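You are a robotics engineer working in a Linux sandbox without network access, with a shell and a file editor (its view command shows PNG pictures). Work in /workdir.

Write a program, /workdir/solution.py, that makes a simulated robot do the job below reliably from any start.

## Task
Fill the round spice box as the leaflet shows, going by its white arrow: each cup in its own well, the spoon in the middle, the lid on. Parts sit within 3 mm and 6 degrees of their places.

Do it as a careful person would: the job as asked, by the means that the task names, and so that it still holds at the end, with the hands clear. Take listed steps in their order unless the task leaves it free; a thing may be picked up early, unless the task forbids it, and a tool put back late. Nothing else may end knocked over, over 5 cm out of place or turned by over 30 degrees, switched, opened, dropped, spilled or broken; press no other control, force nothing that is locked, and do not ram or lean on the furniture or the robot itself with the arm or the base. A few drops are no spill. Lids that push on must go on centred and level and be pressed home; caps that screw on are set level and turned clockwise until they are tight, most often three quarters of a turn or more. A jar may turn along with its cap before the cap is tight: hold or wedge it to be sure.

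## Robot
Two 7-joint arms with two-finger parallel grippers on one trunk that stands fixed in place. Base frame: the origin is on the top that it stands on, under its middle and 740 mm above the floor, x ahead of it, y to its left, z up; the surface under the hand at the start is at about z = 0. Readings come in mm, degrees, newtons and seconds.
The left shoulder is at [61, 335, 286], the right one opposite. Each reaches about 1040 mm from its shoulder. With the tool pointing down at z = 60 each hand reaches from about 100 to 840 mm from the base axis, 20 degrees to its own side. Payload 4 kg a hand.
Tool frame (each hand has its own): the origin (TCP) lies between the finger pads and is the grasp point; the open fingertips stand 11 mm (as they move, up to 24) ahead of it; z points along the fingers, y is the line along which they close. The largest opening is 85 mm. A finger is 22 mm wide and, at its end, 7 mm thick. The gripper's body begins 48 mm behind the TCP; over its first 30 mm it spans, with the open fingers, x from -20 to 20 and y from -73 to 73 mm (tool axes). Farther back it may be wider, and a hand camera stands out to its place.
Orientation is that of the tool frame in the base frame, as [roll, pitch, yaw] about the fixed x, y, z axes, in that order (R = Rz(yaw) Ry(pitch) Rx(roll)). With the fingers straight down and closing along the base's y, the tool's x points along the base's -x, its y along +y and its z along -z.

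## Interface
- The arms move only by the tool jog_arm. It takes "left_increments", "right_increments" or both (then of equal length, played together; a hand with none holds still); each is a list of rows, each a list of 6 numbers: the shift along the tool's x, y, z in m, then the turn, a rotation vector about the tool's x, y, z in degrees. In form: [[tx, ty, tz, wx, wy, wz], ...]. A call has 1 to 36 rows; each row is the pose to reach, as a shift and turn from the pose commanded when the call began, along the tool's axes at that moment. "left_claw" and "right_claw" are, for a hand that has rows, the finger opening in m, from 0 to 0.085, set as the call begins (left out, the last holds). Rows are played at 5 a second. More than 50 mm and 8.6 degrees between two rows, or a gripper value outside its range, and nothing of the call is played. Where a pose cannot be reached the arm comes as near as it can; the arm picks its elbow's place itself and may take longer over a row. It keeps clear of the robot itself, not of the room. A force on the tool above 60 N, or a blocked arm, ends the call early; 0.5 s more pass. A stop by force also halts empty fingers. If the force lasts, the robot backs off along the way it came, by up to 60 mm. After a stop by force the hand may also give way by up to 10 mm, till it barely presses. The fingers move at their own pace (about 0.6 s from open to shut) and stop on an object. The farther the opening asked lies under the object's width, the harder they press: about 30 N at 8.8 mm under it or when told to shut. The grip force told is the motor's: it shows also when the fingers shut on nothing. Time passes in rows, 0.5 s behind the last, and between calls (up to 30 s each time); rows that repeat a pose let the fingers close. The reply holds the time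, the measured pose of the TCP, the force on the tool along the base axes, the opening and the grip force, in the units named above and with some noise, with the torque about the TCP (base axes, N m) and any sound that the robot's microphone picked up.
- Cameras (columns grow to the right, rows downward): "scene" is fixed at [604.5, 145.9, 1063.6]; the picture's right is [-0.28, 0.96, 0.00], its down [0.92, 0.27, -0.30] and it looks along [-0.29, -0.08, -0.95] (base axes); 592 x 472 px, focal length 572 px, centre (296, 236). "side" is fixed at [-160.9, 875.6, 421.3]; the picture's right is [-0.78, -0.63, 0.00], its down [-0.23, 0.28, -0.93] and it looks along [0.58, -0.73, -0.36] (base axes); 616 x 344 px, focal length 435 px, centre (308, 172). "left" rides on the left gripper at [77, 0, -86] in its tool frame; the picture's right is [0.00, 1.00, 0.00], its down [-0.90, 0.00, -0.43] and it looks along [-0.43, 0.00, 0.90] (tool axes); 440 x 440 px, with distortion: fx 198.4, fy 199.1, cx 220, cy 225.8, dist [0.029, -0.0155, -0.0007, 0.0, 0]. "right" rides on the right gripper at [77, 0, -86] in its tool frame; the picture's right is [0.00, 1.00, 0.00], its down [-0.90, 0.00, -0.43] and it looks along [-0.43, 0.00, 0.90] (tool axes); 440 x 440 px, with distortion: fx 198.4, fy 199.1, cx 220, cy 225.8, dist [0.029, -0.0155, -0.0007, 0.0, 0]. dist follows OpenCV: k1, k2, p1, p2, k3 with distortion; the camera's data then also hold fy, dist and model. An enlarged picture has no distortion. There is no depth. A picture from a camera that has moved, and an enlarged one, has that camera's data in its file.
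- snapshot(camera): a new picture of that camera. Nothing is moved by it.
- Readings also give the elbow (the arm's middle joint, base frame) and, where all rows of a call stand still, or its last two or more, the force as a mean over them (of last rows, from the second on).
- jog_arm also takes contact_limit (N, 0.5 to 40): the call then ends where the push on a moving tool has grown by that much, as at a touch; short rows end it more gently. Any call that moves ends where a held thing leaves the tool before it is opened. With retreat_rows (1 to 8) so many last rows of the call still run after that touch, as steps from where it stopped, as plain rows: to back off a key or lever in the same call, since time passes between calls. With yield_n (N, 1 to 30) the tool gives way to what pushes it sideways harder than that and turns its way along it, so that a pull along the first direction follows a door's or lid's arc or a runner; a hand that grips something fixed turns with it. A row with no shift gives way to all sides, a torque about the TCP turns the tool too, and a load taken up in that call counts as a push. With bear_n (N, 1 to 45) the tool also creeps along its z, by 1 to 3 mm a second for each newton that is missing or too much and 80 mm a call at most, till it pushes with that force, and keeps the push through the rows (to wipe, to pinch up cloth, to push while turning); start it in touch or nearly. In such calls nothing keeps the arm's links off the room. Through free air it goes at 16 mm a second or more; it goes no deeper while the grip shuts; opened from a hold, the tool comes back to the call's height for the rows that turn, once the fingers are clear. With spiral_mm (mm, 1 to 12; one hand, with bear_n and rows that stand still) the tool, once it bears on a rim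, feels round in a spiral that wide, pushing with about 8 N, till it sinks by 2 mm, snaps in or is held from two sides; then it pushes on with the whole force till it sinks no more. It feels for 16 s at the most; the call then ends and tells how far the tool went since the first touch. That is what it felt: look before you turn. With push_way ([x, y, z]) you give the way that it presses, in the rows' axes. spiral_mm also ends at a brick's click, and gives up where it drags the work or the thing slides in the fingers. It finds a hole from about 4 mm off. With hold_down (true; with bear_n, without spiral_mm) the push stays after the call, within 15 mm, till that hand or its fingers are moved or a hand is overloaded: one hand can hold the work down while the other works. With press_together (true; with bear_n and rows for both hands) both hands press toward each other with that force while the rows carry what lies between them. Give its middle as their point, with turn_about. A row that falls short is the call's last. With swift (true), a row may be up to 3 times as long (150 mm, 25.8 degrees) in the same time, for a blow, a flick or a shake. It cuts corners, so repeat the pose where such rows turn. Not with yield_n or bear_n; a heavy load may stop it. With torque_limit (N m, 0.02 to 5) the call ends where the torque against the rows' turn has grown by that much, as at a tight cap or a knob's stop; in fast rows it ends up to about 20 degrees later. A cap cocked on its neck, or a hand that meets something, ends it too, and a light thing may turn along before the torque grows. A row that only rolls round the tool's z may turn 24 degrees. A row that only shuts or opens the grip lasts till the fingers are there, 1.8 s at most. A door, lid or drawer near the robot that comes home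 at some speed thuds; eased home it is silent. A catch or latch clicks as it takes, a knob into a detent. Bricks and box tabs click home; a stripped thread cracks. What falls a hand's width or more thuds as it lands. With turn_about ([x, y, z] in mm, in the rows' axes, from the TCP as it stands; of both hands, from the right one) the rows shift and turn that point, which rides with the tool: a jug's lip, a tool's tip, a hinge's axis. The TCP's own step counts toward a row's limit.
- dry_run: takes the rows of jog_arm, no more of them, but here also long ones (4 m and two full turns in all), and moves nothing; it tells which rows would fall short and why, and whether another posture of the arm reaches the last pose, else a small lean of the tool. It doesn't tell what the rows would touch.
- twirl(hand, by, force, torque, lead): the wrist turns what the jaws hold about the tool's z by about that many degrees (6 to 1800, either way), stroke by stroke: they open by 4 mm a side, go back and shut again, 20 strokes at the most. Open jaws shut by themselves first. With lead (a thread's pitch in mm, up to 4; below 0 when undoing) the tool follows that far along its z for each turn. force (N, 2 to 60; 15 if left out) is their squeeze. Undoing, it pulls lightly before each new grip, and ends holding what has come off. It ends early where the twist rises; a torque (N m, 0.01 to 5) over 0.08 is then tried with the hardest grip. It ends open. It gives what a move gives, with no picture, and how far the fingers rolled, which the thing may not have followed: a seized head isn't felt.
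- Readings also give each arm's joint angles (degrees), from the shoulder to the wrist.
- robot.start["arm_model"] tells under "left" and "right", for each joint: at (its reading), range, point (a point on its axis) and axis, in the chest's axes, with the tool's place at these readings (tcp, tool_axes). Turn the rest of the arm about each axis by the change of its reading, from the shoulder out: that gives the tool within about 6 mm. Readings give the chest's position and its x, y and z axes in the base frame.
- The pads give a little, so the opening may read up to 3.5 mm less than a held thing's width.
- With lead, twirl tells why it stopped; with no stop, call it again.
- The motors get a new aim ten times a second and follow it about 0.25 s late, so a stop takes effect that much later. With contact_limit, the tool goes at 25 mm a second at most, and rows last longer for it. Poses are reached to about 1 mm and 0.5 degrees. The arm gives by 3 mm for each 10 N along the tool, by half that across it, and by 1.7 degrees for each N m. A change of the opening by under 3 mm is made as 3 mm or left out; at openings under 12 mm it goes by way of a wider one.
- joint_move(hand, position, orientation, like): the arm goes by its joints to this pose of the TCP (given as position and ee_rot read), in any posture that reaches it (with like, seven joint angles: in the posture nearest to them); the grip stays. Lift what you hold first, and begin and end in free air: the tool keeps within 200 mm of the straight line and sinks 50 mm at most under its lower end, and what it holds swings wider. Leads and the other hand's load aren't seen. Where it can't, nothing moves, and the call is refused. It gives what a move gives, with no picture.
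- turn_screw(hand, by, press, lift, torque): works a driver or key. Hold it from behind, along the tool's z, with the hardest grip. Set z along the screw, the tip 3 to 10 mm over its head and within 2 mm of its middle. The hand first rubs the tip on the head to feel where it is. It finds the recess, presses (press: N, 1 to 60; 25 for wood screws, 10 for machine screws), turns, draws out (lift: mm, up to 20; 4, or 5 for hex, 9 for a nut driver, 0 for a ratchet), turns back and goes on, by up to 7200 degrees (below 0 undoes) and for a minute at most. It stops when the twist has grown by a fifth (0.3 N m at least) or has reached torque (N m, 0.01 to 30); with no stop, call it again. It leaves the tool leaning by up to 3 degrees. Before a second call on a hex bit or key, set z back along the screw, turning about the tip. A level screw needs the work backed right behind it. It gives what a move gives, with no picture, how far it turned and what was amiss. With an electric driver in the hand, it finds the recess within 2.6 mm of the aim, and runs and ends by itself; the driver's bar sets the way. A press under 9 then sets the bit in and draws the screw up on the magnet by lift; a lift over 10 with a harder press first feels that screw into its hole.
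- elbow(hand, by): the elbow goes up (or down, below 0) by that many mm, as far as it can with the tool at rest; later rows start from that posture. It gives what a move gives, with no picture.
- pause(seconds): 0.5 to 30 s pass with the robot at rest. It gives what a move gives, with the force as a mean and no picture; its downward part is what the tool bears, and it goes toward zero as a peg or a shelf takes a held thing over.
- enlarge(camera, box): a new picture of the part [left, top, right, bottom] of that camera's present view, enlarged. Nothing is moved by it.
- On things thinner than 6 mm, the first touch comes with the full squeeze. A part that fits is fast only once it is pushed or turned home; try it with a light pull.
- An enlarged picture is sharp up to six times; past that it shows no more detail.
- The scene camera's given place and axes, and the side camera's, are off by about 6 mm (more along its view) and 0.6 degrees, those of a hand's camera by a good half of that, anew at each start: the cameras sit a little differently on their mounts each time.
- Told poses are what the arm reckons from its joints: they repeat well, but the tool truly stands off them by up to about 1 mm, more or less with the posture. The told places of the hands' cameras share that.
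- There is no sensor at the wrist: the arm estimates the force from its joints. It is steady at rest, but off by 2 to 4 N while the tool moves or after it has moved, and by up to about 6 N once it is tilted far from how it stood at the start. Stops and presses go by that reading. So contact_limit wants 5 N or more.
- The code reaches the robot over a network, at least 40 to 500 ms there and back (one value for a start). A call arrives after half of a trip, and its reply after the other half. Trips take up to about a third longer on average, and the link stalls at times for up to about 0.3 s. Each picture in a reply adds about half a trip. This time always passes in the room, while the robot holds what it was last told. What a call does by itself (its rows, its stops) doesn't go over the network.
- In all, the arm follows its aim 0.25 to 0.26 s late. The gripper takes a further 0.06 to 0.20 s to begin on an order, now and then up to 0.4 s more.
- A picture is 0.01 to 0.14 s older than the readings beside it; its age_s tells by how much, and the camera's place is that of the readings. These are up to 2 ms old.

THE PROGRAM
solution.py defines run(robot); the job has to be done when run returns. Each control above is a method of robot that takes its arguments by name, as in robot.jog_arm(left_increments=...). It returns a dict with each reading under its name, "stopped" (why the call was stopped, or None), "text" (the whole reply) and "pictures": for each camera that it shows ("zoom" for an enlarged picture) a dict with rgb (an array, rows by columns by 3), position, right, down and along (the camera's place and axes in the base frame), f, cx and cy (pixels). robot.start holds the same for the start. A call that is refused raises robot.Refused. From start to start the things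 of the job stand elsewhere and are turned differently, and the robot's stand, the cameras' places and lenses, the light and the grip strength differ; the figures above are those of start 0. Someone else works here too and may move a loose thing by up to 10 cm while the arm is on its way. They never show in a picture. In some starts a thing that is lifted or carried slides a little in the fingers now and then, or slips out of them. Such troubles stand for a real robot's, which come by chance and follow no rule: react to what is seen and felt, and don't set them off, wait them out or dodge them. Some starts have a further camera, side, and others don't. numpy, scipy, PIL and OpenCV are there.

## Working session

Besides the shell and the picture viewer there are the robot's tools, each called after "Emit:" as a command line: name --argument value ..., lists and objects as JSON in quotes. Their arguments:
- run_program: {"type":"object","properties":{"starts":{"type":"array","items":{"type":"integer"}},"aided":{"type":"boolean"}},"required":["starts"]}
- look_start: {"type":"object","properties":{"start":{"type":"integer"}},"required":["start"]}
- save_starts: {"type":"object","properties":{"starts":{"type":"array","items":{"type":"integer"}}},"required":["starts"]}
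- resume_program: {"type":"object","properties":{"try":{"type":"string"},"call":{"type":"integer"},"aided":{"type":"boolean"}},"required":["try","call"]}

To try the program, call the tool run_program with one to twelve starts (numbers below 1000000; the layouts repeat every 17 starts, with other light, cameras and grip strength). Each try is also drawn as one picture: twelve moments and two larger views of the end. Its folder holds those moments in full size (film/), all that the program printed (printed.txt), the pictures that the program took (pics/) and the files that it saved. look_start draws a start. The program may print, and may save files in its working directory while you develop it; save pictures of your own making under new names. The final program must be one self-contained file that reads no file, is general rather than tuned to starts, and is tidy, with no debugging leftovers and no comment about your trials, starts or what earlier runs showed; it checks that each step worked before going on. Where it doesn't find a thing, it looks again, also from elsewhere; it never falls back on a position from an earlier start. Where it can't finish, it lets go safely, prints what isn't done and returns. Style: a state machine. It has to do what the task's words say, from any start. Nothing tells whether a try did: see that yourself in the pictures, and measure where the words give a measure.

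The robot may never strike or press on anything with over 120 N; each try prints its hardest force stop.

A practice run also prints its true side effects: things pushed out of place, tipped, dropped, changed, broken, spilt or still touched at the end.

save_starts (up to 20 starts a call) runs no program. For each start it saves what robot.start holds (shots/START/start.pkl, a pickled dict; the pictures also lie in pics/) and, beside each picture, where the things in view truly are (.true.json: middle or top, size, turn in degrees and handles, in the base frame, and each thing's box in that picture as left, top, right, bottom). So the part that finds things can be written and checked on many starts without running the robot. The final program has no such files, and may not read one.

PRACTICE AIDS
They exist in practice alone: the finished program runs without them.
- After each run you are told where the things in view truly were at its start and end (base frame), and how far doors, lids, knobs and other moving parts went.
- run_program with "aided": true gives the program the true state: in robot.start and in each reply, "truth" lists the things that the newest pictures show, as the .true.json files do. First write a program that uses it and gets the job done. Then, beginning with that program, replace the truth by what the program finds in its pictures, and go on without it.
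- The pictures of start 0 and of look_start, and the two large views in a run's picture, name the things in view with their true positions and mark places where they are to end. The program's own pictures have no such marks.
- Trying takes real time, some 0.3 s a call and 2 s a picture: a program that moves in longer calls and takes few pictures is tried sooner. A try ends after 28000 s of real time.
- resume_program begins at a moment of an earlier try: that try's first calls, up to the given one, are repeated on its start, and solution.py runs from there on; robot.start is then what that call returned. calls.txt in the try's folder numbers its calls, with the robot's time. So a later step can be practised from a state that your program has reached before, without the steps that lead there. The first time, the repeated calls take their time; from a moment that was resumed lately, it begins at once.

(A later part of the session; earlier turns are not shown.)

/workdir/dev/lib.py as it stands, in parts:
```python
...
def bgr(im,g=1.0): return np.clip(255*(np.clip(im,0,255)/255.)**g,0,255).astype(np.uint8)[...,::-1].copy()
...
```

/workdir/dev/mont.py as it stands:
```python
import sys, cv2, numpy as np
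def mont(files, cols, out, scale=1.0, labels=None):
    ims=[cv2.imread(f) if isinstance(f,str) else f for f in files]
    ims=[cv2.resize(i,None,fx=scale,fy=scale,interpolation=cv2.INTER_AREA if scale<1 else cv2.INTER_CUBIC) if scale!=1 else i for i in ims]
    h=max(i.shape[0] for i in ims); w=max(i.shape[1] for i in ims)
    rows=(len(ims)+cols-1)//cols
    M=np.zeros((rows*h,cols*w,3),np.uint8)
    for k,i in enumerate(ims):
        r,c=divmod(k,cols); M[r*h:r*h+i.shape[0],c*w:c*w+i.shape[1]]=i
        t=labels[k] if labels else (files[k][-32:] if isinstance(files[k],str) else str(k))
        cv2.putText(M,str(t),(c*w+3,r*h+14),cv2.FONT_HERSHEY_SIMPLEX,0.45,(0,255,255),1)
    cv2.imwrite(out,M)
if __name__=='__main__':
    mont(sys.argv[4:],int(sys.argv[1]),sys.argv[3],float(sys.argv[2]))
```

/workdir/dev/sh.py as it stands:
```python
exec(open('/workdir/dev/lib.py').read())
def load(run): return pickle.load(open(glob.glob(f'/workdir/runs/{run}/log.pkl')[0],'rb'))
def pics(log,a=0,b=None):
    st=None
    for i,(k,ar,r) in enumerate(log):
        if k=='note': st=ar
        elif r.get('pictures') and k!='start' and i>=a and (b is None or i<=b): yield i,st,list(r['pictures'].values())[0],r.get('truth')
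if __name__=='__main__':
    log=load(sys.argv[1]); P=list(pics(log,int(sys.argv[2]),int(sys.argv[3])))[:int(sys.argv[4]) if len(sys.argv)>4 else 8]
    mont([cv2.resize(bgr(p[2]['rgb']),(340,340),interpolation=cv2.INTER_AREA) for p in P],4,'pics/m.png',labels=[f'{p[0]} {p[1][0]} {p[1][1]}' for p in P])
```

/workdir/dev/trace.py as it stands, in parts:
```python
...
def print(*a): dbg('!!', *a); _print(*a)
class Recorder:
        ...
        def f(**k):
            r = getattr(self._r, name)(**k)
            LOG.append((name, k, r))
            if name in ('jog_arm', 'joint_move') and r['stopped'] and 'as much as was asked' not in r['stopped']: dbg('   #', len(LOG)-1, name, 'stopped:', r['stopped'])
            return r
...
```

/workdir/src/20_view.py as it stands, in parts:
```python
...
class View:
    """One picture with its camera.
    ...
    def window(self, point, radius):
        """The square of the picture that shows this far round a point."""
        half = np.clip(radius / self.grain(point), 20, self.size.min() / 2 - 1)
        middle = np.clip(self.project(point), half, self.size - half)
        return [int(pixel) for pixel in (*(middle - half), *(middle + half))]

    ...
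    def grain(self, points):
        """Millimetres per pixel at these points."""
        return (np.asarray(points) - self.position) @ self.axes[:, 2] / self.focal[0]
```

```bash
cd /workdir; cat src/*.py > solution.py; python -c "import ast;ast.parse(open('solution.py').read())"; wc solution.py; cat dev/lib.py
```

```text
 1824 11056 92874 solution.py
import glob,pickle,json,sys,os
for f in sorted(glob.glob('/workdir/src/*.py')): exec(compile(open(f).read(),f,'exec'))
sys.path.insert(0,'/workdir/dev')
from mont import mont
np.set_printoptions(precision=2,suppress=True,linewidth=200)
def start(s): return pickle.load(open(f'/workdir/shots/{s}/start.pkl','rb'))
def truth(s):
    T={}
    for c in ('scene','left','right','side'):
        try:
            for t in json.load(open(f'/workdir/shots/{s}/pics/000_{c}.true.json'))['things']: T.setdefault(t['name'],t)
        except FileNotFoundError: pass
    return T
def loadpic(path):
    d=json.load(open(path[:-4]+'.json')); d['rgb']=cv2.imread(path)[...,::-1].copy(); return d
def bgr(im,g=1.0): return np.clip(255*(np.clip(im,0,255)/255.)**g,0,255).astype(np.uint8)[...,::-1].copy()
def shots(run):
    log=pickle.load(open(glob.glob(f'/workdir/runs/{run}*/log.pkl')[0],'rb')); out=[]
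    for i,(k,a,r) in enumerate(log):
        if k=='note' and i+1<len(log) and log[i+1][2].get('pictures'): out.append((a[0],a[1],a[2],list(log[i+1][2]['pictures'].values())[0],log[i+1][2].get('truth')))
    return log,out
```

Emit:
run_program --starts '[102,103,104,105]' --aided false

```text
start 102: the program ran to its end; ended at 444 s after 235 calls; force stops 0; side effects: none; picture: runs/015_start102/film.png
truly, at the start (base frame, mm): spice box middle [373.0, 42.0, 10.0], turned -86.0 degrees; turmeric cup middle [195.0, 197.0, 16.0], turned 13.0 degrees; clove cup middle [485.0, 387.0, 20.0], turned 96.0 degrees; rose petal cup middle [142.0, 451.0, 16.0], turned 94.0 degrees; cardamom cup middle [388.0, 404.0, 20.0], turned -90.0 degrees; chilli cup middle [470.0, 322.0, 20.0], turned -90.0 degrees; rock sugar cup middle [306.0, 360.0, 20.0], turned -74.0 degrees; cinnamon cup middle [388.0, 240.0, 20.0], turned -90.0 degrees; dried peel cup middle [478.0, 256.0, 20.0], turned -104.0 degrees; spice spoon middle [388.0, 322.0, 18.0], turned -90.0 degrees; clear lid middle [388.0, -218.0, 31.0], turned -90.0 degrees; napkin middle [315.0, 543.0, 20.0], its own corners [[324.0, 557.0, 1.0], [218.0, 487.0, 3.0], [215.0, 583.0, 8.0], [319.0, 518.0, 54.0]], 19% lying open; cup tray middle [388.0, 322.0, 7.0], turned -90.0 degrees; spice box leaflet middle [631.0, 76.0, 133.0], turned -89.0 degrees; letter p tile middle [536.0, 569.0, -159.0], turned -90.0 degrees; letter h tile middle [598.0, 569.0, -159.0], turned -90.0 degrees
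truly, at the end (base frame, mm): spice box middle [373.0, 42.0, 10.0], turned -86.0 degrees; turmeric cup middle [408.0, -28.0, 24.0], turned 98.0 degrees; clove cup middle [447.0, 17.0, 24.0], turned 79.0 degrees; rose petal cup middle [442.0, 76.0, 24.0], turned -7.0 degrees; cardamom cup middle [397.0, 116.0, 24.0], turned -136.0 degrees; chilli cup middle [338.0, 111.0, 24.0], turned -110.0 degrees; rock sugar cup middle [299.0, 66.0, 24.0], turned -144.0 degrees; cinnamon cup middle [303.0, 7.0, 24.0], turned -175.0 degrees; dried peel cup middle [348.0, -32.0, 24.0], turned -153.0 degrees; spice spoon middle [373.0, 42.0, 22.0], turned -86.0 degrees; clear lid middle [373.0, 43.0, 43.0], turned -65.0 degrees; napkin middle [315.0, 543.0, 20.0], its own corners [[324.0, 557.0, 1.0], [218.0, 487.0, 3.0], [215.0, 583.0, 8.0], [319.0, 518.0, 54.0]], 19% lying open; cup tray middle [388.0, 322.0, 7.0], turned -90.0 degrees
turmeric: stopped in row 5 (left hand): the held thing left the tool; the commanded pose is now the measured one
dried peel: stopped in row 5 (left hand): the held thing left the tool; the commanded pose is now the measured one
The box is filled and its lid is on.

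start 103: the program ran to its end; ended at 408 s after 221 calls; force stops 0; side effects: none; picture: runs/015_start103/film.png
truly, at the start (base frame, mm): spice box middle [365.0, 45.0, 10.0], turned -90.0 degrees; turmeric cup middle [306.0, 240.0, 20.0], turned -90.0 degrees; clove cup middle [470.0, 404.0, 20.0], turned -90.0 degrees; rose petal cup middle [207.0, 388.0, 16.0], turned -82.0 degrees; cardamom cup middle [388.0, 404.0, 20.0], turned -90.0 degrees; chilli cup middle [470.0, 322.0, 20.0], turned -90.0 degrees; rock sugar cup middle [333.0, 336.0, 20.0], turned 75.0 degrees; cinnamon cup middle [388.0, 240.0, 20.0], turned -90.0 degrees; dried peel cup middle [470.0, 240.0, 20.0], turned -90.0 degrees; spice spoon middle [388.0, 322.0, 18.0], turned -90.0 degrees; clear lid middle [376.0, -209.0, 31.0], turned -93.0 degrees; napkin middle [315.0, 543.0, 20.0], its own corners [[324.0, 557.0, 1.0], [218.0, 487.0, 3.0], [215.0, 583.0, 8.0], [319.0, 518.0, 54.0]], 19% lying open; cup tray middle [388.0, 322.0, 7.0], turned -90.0 degrees; spice box leaflet middle [620.0, 52.0, 133.0], turned -90.0 degrees
truly, at the end (base frame, mm): spice box middle [368.0, 43.0, 10.0], turned -92.0 degrees; turmeric cup middle [396.0, -30.0, 24.0], turned -94.0 degrees; clove cup middle [439.0, 11.0, 24.0], turned -90.0 degrees; rose petal cup middle [440.0, 70.0, 24.0], turned -118.0 degrees; cardamom cup middle [401.0, 114.0, 24.0], turned -142.0 degrees; chilli cup middle [341.0, 116.0, 24.0], turned -107.0 degrees; rock sugar cup middle [297.0, 74.0, 24.0], turned 3.0 degrees; cinnamon cup middle [295.0, 15.0, 24.0], turned 174.0 degrees; dried peel cup middle [336.0, -29.0, 24.0], turned -136.0 degrees; spice spoon middle [368.0, 44.0, 22.0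], turned -92.0 degrees; clear lid middle [368.0, 43.0, 43.0], turned -67.0 degrees; napkin middle [315.0, 543.0, 20.0], its own corners [[324.0, 557.0, 1.0], [218.0, 487.0, 3.0], [215.0, 583.0, 8.0], [319.0, 518.0, 54.0]], 19% lying open; cup tray middle [388.0, 322.0, 7.0], turned -90.0 degrees
dried peel: it did not go all the way down
The box is filled and its lid is on.

start 104: the program ran to its end; ended at 488 s after 224 calls; force stops 0; side effects: none; picture: runs/015_start104/film.png
truly, at the start (base frame, mm): spice box middle [348.0, -49.0, 10.0], turned -96.0 degrees; turmeric cup middle [116.0, 227.0, 16.0], turned 167.0 degrees; clove cup middle [470.0, 304.0, 20.0], turned -90.0 degrees; rose petal cup middle [196.0, 335.0, 16.0], turned -81.0 degrees; cardamom cup middle [399.0, 319.0, 20.0], turned 128.0 degrees; chilli cup middle [470.0, 222.0, 20.0], turned -90.0 degrees; rock sugar cup middle [306.0, 222.0, 20.0], turned -90.0 degrees; cinnamon cup middle [388.0, 140.0, 20.0], turned -90.0 degrees; dried peel cup middle [459.0, 149.0, 20.0], turned 2.0 degrees; spice spoon middle [388.0, 222.0, 18.0], turned -90.0 degrees; clear lid middle [378.0, -313.0, 31.0], turned -95.0 degrees; spice box leaflet middle [625.0, -67.0, 133.0], turned -89.0 degrees; cup tray middle [388.0, 222.0, 7.0], turned -90.0 degrees; napkin middle [315.0, 443.0, 20.0], its own corners [[324.0, 457.0, 1.0], [218.0, 387.0, 3.0], [215.0, 483.0, 8.0], [319.0, 418.0, 54.0]], 19% lying open
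truly, at the end (base frame, mm): spice box middle [348.0, -49.0, 10.0], turned -96.0 degrees; turmeric cup middle [370.0, -124.0, 24.0], turned -98.0 degrees; clove cup middle [417.0, -87.0, 24.0], turned -108.0 degrees; rose petal cup middle [424.0, -27.0, 24.0], turned -3.0 degrees; cardamom cup middle [386.0, 19.0, 24.0], turned 84.0 degrees; chilli cup middle [326.0, 26.0, 24.0], turned -88.0 degrees; rock sugar cup middle [280.0, -12.0, 24.0], turned -134.0 degrees; cinnamon cup middle [273.0, -71.0, 24.0], turned -92.0 degrees; dried peel cup middle [311.0, -118.0, 24.0], turned -38.0 degrees; spice spoon middle [348.0, -49.0, 22.0], turned -96.0 degrees; clear lid middle [348.0, -49.0, 43.0], turned -52.0 degrees; napkin middle [315.0, 443.0, 20.0], its own corners [[324.0, 457.0, 1.0], [218.0, 387.0, 3.0], [215.0, 483.0, 8.0], [319.0, 418.0, 54.0]], 19% lying open; cup tray middle [388.0, 222.0, 7.0], turned -90.0 degrees
The box is filled and its lid is on.

start 105: the program ran to its end; ended at 400 s after 228 calls; force stops 0; side effects: none; picture: runs/015_start105/film.png
truly, at the start (base frame, mm): spice box middle [356.0, -60.0, 10.0], turned -90.0 degrees; turmeric cup middle [294.0, 140.0, 20.0], turned -114.0 degrees; clove cup middle [470.0, 304.0, 20.0], turned -90.0 degrees; rose petal cup middle [171.0, 363.0, 16.0], turned 0.0 degrees; cardamom cup middle [356.0, 310.0, 20.0], turned 161.0 degrees; chilli cup middle [442.0, 238.0, 20.0], turned 76.0 degrees; rock sugar cup middle [306.0, 222.0, 20.0], turned -90.0 degrees; cinnamon cup middle [388.0, 140.0, 20.0], turned -90.0 degrees; dried peel cup middle [470.0, 140.0, 20.0], turned -90.0 degrees; spice spoon middle [388.0, 222.0, 18.0], turned -90.0 degrees; clear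 lid middle [390.0, -309.0, 31.0], turned -92.0 degrees; spice box leaflet middle [634.0, -24.0, 133.0], turned -90.0 degrees; napkin middle [315.0, 443.0, 20.0], its own corners [[324.0, 457.0, 1.0], [218.0, 387.0, 3.0], [215.0, 483.0, 8.0], [319.0, 418.0, 54.0]], 19% lying open; cup tray middle [388.0, 222.0, 7.0], turned -90.0 degrees; letter tray middle [598.0, 417.0, -168.0], turned -90.0 degrees
truly, at the end (base frame, mm): spice box middle [356.0, -60.0, 10.0], turned -90.0 degrees; turmeric cup middle [386.0, -131.0, 24.0], turned -125.0 degrees; clove cup middle [428.0, -90.0, 24.0], turned -96.0 degrees; rose petal cup middle [427.0, -29.0, 24.0], turned 15.0 degrees; cardamom cup middle [385.0, 13.0, 24.0], turned 123.0 degrees; chilli cup middle [325.0, 12.0, 24.0], turned 89.0 degrees; rock sugar cup middle [284.0, -29.0, 24.0], turned -144.0 degrees; cinnamon cup middle [283.0, -90.0, 24.0], turned -80.0 degrees; dried peel cup middle [327.0, -131.0, 24.0], turned -130.0 degrees; spice spoon middle [356.0, -58.0, 22.0], turned -89.0 degrees; clear lid middle [356.0, -60.0, 43.0], turned -45.0 degrees; napkin middle [315.0, 443.0, 20.0], its own corners [[324.0, 457.0, 1.0], [218.0, 387.0, 3.0], [215.0, 483.0, 8.0], [319.0, 418.0, 54.0]], 19% lying open; cup tray middle [388.0, 222.0, 7.0], turned -90.0 degrees
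rose petal: stopped in row 8 (left hand): the held thing left the tool; the commanded pose is now the measured one
The box is filled and its lid is on.
```

```bash
cd /workdir/runs/015_start103; ls; ls pics | wc -l; wc calls.txt; head -c 1500 calls.txt; echo; grep -n "spiral" calls.txt | cut -c1-300
```

```text
calls.txt
film
film.png
pics
printed.txt
solution.py
156
 221  884 4357 calls.txt
1 9.0 s joint_move
2 11.2 s joint_move
3 15.3 s joint_move
4 15.4 s snapshot
5 21.9 s joint_move
6 23.3 s jog_arm
7 23.4 s snapshot
8 24.9 s enlarge
9 29.1 s joint_move
10 30.5 s jog_arm
11 30.6 s snapshot
12 31.8 s enlarge
13 43.7 s joint_move
14 45.1 s jog_arm
15 45.2 s snapshot
16 46.7 s enlarge
17 52.1 s joint_move
18 53.7 s jog_arm
19 53.9 s snapshot
20 54.6 s enlarge
21 56.4 s jog_arm
22 59.2 s jog_arm
23 61.0 s jog_arm
24 63.4 s jog_arm
25 63.9 s dry_run
26 67.9 s jog_arm
27 68.0 s enlarge
28 68.3 s enlarge
29 70.5 s jog_arm
30 73.4 s jog_arm
31 74.8 s jog_arm
32 77.1 s jog_arm
33 77.2 s enlarge
34 77.5 s enlarge
35 81.9 s joint_move
36 83.3 s jog_arm
37 83.4 s snapshot
38 84.0 s enlarge
39 85.7 s jog_arm
40 88.6 s jog_arm
41 90.2 s jog_arm
42 92.6 s jog_arm
43 93.1 s dry_run
44 97.9 s jog_arm
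45 98.0 s enlarge
46 98.4 s enlarge
47 100.5 s jog_arm
48 103.8 s jog_arm
49 105.6 s jog_arm
50 107.8 s jog_arm
51 108.0 s enlarge
52 108.3 s enlarge
53 111.8 s joint_move
54 113.3 s jog_arm
55 113.4 s snapshot
56 114.0 s enlarge
57 115.7 s jog_arm
58 118.6 s jog_arm
59 120.2 s jog_arm
60 122.6 s jog_arm
61 123.1 s dry_run
62 127.9 s jog_arm
63 128.0 s enlarge
64 128.3 s enlarge
65 130.4 s jog_arm
66 133.6 s jog_arm
67 135.0 s jog_arm
68 137.2 s jog_arm
69 137.3 s enlarge
70 137.7 s enlarge
71 142.0 s joint_move
72 143.6 s jog_arm
73 143.7 s snapshot
74 144.5 s enlarge
75 146.3 s jog_arm
76 149.1 s jog_arm
77 151.0 s jog_arm
78 153.4 s jog_arm
79 153.9 s dry_run
80 157.7 s jog_ar
```

```bash
cd /workdir/runs/015_start103; sed -n '52,100p' calls.txt | tr '\n' ';'; echo; ls pics | grep png | tr '\n' ' ' | cut -c1-1500
```

```text
52 108.3 s enlarge;53 111.8 s joint_move;54 113.3 s jog_arm;55 113.4 s snapshot;56 114.0 s enlarge;57 115.7 s jog_arm;58 118.6 s jog_arm;59 120.2 s jog_arm;60 122.6 s jog_arm;61 123.1 s dry_run;62 127.9 s jog_arm;63 128.0 s enlarge;64 128.3 s enlarge;65 130.4 s jog_arm;66 133.6 s jog_arm;67 135.0 s jog_arm;68 137.2 s jog_arm;69 137.3 s enlarge;70 137.7 s enlarge;71 142.0 s joint_move;72 143.6 s jog_arm;73 143.7 s snapshot;74 144.5 s enlarge;75 146.3 s jog_arm;76 149.1 s jog_arm;77 151.0 s jog_arm;78 153.4 s jog_arm;79 153.9 s dry_run;80 157.7 s jog_arm;81 157.8 s enlarge;82 158.2 s enlarge;83 160.3 s jog_arm;84 163.5 s jog_arm;85 164.9 s jog_arm;86 167.2 s jog_arm;87 167.3 s enlarge;88 167.6 s enlarge;89 171.3 s joint_move;90 172.7 s jog_arm;91 172.8 s snapshot;92 173.4 s enlarge;93 175.2 s jog_arm;94 178.0 s jog_arm;95 179.8 s jog_arm;96 182.2 s jog_arm;97 182.7 s dry_run;98 186.7 s jog_arm;99 186.8 s enlarge;100 187.2 s enlarge;
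000_left.png 000_right.png 000_scene.png 000_side.png 006_scene.png 010_left.png 011_zoom.png 015_left.png 016_zoom.png 020_left.png 021_zoom.png 025_left.png 026_zoom.png 035_zoom.png 036_zoom.png 042_zoom.png 043_zoom.png 047_left.png 048_zoom.png 057_zoom.png 058_zoom.png 064_zoom.png 065_zoom.png 069_left.png 070_zoom.png 079_zoom.png 080_zoom.png 086_zoom.png 087_zoom.png 091_left.png 092_zoom.png 100_zoom.png 101_zoom.png 107_zoom.png 108_zoom.png 112_left.png 113_zoom.png 121_zoom.png 122_zoom.png 131_zoom.png 132_zoom.png 138_zoom.png 139_zoom.png 142_left.png 143_zoom.png 151_zoom.png 152_zoom.png 158_zoom.png 159_zoom.png 162_left.png 163_zoom.png 171_zoom.png 172_zoom.png 178_zoom.png 179_zoom.png 183_left.png 184_zoom.png 192_zoom.png 193_zoom.png 199_zoom.png 200_zoom.png 203_left.png 204_zoom.png 212_zoom.png 213_zoom.png 218_zoom.png 219_zoom.png 226_right.png 227_zoom.png 230_right.png 231_zoom.png 235_right.png 236_zoom.png 239_right.png 240_zoom.png 248_zoom.png 253_zoom.png 254_zoom.png 
```

```bash
cd /workdir/runs/015_start103; sed -n '100,150p' calls.txt | tr '\n' ';'; cd /workdir; export OMP_NUM_THREADS=1; python - <<'E'
exec(open('dev/lib.py').read())
fs=sorted(glob.glob('runs/015_start103/pics/*.png'))
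fs=[f for f in fs if 120<=int(f.split('/')[-1][:3])<=165]
mont([cv2.resize(cv2.imread(f),(340,340),interpolation=cv2.INTER_AREA) for f in fs[:12]],4,'pics/m.png',labels=[f.split('/')[-1] for f in fs[:12]])
E
```

```text
100 187.2 s enlarge;101 189.3 s jog_arm;102 192.0 s jog_arm;103 209.2 s jog_arm;104 210.7 s jog_arm;105 212.9 s jog_arm;106 214.4 s jog_arm;107 214.6 s enlarge;108 214.9 s enlarge;109 217.1 s jog_arm;110 220.2 s jog_arm;111 221.8 s jog_arm;112 224.0 s jog_arm;113 224.2 s enlarge;114 224.5 s enlarge;115 227.6 s joint_move;116 229.0 s jog_arm;117 229.1 s snapshot;118 229.8 s enlarge;119 231.6 s jog_arm;120 234.4 s jog_arm;121 236.2 s jog_arm;122 238.7 s jog_arm;123 239.0 s dry_run;124 243.7 s jog_arm;125 243.8 s enlarge;126 244.1 s enlarge;127 246.3 s jog_arm;128 249.3 s jog_arm;129 250.9 s jog_arm;130 253.2 s jog_arm;131 253.3 s enlarge;132 253.6 s enlarge;133 258.3 s joint_move;134 259.8 s jog_arm;135 259.9 s snapshot;136 260.5 s enlarge;137 262.3 s jog_arm;138 265.1 s jog_arm;139 266.9 s jog_arm;140 269.1 s jog_arm;141 269.6 s dry_run;142 273.5 s jog_arm;143 273.6 s enlarge;144 273.8 s enlarge;145 276.0 s jog_arm;146 278.9 s jog_arm;147 280.3 s jog_arm;148 282.5 s jog_arm;149 282.6 s enlarge;150 282.9 s enlarge;
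```

View /workdir/pics/m.png

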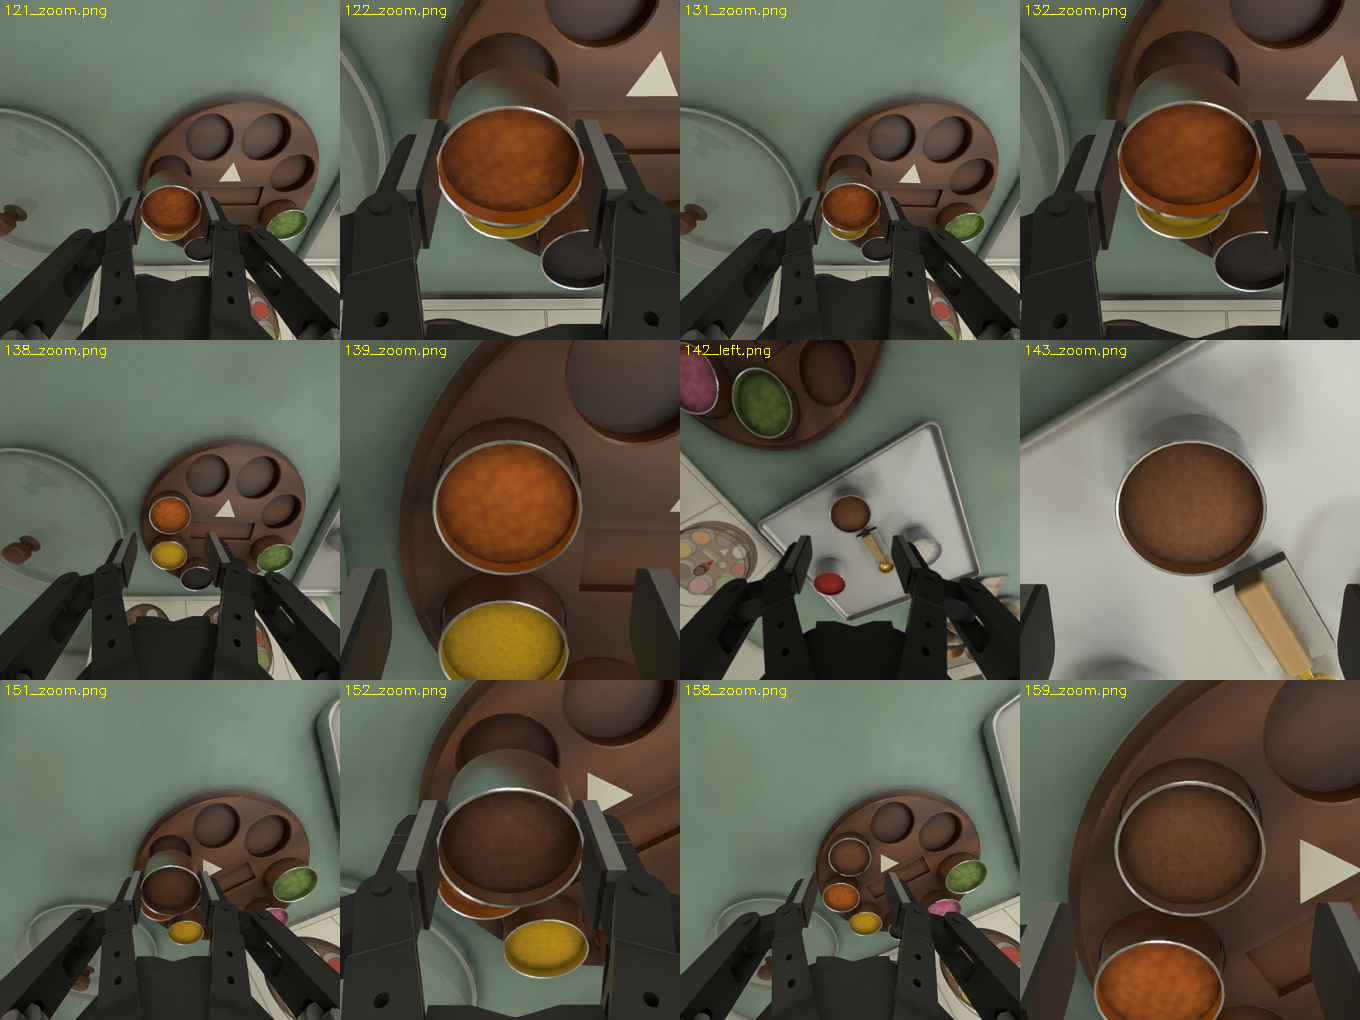

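```bash
cd /workdir; export OMP_NUM_THREADS=1; for s in 6 7 11; do grep -n "DROP" runs/014_start$s/out.txt; tail -32 runs/014_start$s/out.txt | grep -v "^  " | cut -c1-100 | head -8; done; python - <<'E'
exec(open('dev/sh.py').read().split("if __name__")[0])
for s in (6,7,11):
    log=load(f'014_start{s}')
    for i,st,p,T in list(pics(log))[-14:]:
        t=[t for t in (T or []) if t.get('tilt',0)>60]
        print(s,i,st[0],st[1],p['rgb'].shape, np.round(p['position']), t[0] if t and i%5==0 else len(t))
E
```

```text
8:!! cardamom: DROP 0.4 [254.0, 94.0, 28.0] tilt 90
1 t=19 cpu=14.5 leaflet survey wells ['cardamom', 'rose petal', 'clove', 'turmeric', 'dried peel', '
6 t=58 cpu=5.2 cardamom calibrate [0.13, 2.43, -2.08, -0.01, -0.03, 0.02] [ 374.  -142.4    0. ]
21 t=67 cpu=0.9 cardamom approach [131.8 134.4  39.8 100.   12. ] lean 12 cost 95
24 t=67 cpu=0.7 cardamom inspect [130.4 137.6   4.5] yaw 95 pitch 0
27 t=78 cpu=0.0 cardamom grasp 
32 t=82 cpu=0.5 cardamom carry 
!! cardamom: DROP 0.4 [254.0, 94.0, 28.0] tilt 90
37 t=85 cpu=1.8 cardamom recover 
8:!! cardamom: DROP 0.2 [420.0, 294.0, 28.0] tilt 90
1 t=18 cpu=13.3 leaflet survey wells ['cardamom', 'rose petal', 'clove', 'turmeric', 'dried peel', '
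6 t=54 cpu=6.1 cardamom calibrate [1.81, 0.33, 2.3, -0.15, -0.11, -0.07] [373.5 -53.6   0. ]
21 t=62 cpu=1.0 cardamom approach [384.7 303.7  37.7 300.    0. ] lean 0 cost 50
24 t=62 cpu=0.7 cardamom inspect [388.5 303.9   4.2] yaw -64 pitch 0
27 t=72 cpu=0.0 cardamom grasp 
32 t=76 cpu=0.6 cardamom carry 
!! cardamom: DROP 0.2 [420.0, 294.0, 28.0] tilt 90
37 t=79 cpu=2.1 cardamom recover 
15:!! cardamom: DROP 0.7 [381.0, 188.0, 27.0] tilt 36
42:!! rose petal: DROP 0.6 [252.0, 167.0, 16.0] tilt 0
70:!! clove: DROP 0.2 [420.0, 276.0, 28.0] tilt 90
158 t=288 cpu=0.4 rose petal carry 
160 t=288 cpu=0.3 rose petal align 
163 t=295 cpu=0.0 rose petal seat [ 0.2  0.2 -0. ] w 47.3
166 t=300 cpu=0.0 rose petal release 
169 t=300 cpu=0.3 rose petal verify 
173 t=307 cpu=0.8 clove approach [471.1 406.3  37.9 130.    0. ] lean 0 cost 44
176 t=307 cpu=0.7 clove inspect [469.9 404.3   4.2] yaw 135 pitch 0
179 t=318 cpu=0.0 clove grasp 
6 36 carry cardamom (440, 440, 3) [192. 104. 192.] 1
6 39 recover cardamom (440, 440, 3) [199.  91. 260.] 1
6 46 search cardamom (440, 440, 3) [ 224. -101.  333.] 1
6 50 search cardamom (472, 592, 3) [ -18. -141. 1072.] {'name': 'cardamom cup', 'centre': [254.0, 94.0, 28.0], 'size': [48.0, 48.0, 32.0], 'yaw': -46.0, 'tilt': 90, 'foot_top_z': [0.0, 55.0]}
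6 55 search cardamom (440, 440, 3) [189. 368. 334.] {'name': 'cardamom cup', 'centre': [254.0, 94.0, 28.0], 'size': [48.0, 48.0, 32.0], 'yaw': -46.0, 'tilt': 90, 'foot_top_z': [0.0, 55.0]}
6 62 search cardamom (440, 440, 3) [ -75. -173.  324.] 1
6 69 search cardamom (440, 440, 3) [ 377. -349.  334.] 1
6 73 search cardamom (472, 592, 3) [ -18. -141. 1072.] 1
6 79 search cardamom (440, 440, 3) [ 33. 184. 315.] 1
6 85 search cardamom (440, 440, 3) [ 202. -354.  351.] {'name': 'cardamom cup', 'centre': [254.0, 94.0, 28.0], 'size': [48.0, 48.0, 32.0], 'yaw': -46.0, 'tilt': 90, 'foot_top_z': [0.0, 55.0]}
6 92 search cardamom (440, 440, 3) [-172.  342.  365.] 1
6 98 search cardamom (472, 592, 3) [ -18. -141. 1072.] 1
6 103 search cardamom (440, 440, 3) [ 208. -441.  347.] 1
6 111 search cardamom (440, 440, 3) [-50. 269. 345.] 1
7 36 carry cardamom (440, 440, 3) [423. 175. 176.] 1
7 39 recover cardamom (440, 440, 3) [423. 176. 246.] 1
7 44 search cardamom (440, 440, 3) [270. 209. 355.] 1
7 48 search cardamom (472, 592, 3) [ 155.  115. 1084.] 1
7 54 search cardamom (440, 440, 3) [ 204. -276.  428.] 1
7 61 search cardamom (440, 440, 3) [ 586. -522.  351.] 1
7 68 search cardamom (440, 440, 3) [-129.  326.  329.] 1
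7 73 search cardamom (472, 592, 3) [ 155.  115. 1084.] 1
7 78 search cardamom (440, 440, 3) [482. 336. 315.] 1
7 84 search cardamom (440, 440, 3) [ 285. -377.  326.] 1
7 90 search cardamom (440, 440, 3) [155. 475. 316.] {'name': 'cardamom cup', 'centre': [420.0, 294.0, 28.0], 'size': [48.0, 48.0, 32.0], 'yaw': -9.0, 'tilt': 90, 'foot_top_z': [-5.0, 60.0]}
7 94 search cardamom (472, 592, 3) [ 155.  115. 1084.] 1
7 99 search cardamom (440, 440, 3) [ 571. -380.  385.] 1
7 106 search cardamom (440, 440, 3) [  91. -516.  296.] 1
11 188 carry clove (440, 440, 3) [424. 370. 176.] 1
11 191 recover clove (440, 440, 3) [424. 370. 246.] 1
11 198 search clove (440, 440, 3) [360. 165. 343.] 1
11 203 search clove (472, 592, 3) [-208.   54. 1407.] 1
11 208 search clove (440, 440, 3) [360. 418. 316.] 1
11 214 search clove (440, 440, 3) [ 355. -258.  365.] 1
11 220 search clove (440, 440, 3) [513. 520. 313.] {'name': 'clove cup', 'centre': [420.0, 276.0, 28.0], 'size': [48.0, 48.0, 32.0], 'yaw': -39.0, 'tilt': 90, 'foot_top_z': [1.0, 55.0]}
11 224 search clove (472, 592, 3) [-208.   54. 1407.] 1
11 230 search clove (440, 440, 3) [-82.  71. 348.] {'name': 'clove cup', 'centre': [420.0, 276.0, 28.0], 'size': [48.0, 48.0, 32.0], 'yaw': -39.0, 'tilt': 90, 'foot_top_z': [1.0, 55.0]}
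11 237 search clove (440, 440, 3) [  -6. -213.  354.] 1
11 244 search clove (440, 440, 3) [105. 466. 334.] 1
11 248 search clove (472, 592, 3) [-208.   54. 1407.] 1
11 253 search clove (440, 440, 3) [ 557. -347.  385.] 1
11 259 search clove (440, 440, 3) [504. 361. 303.] 1
```

```bash
cd /workdir; export OMP_NUM_THREADS=1; python - <<'E'
exec(open('dev/sh.py').read().split("if __name__")[0])
ims=[];lab=[]
for s,ids in ((6,(36,39,46,50,55,79)),(7,(36,39,44,48,78,90)),(11,(188,191,198,203,208,220))):
    log=load(f'014_start{s}')
    for i,st,p,T in pics(log):
        if i in ids:
            t=[t for t in (T or []) if t.get('tilt',0)>60]
            v=View(p); c=np.array(t[0]['centre']); w=v.window(c,90)
            ims.append(cv2.resize(bgr(p['rgb'][w[1]:w[3],w[0]:w[2]]),(226,226),interpolation=cv2.INTER_CUBIC)); lab.append(f'{s} {i} {v.grain(c):.1f}')
mont(ims,6,'pics/m.png',labels=lab)
E
```

```text
(no output)
```

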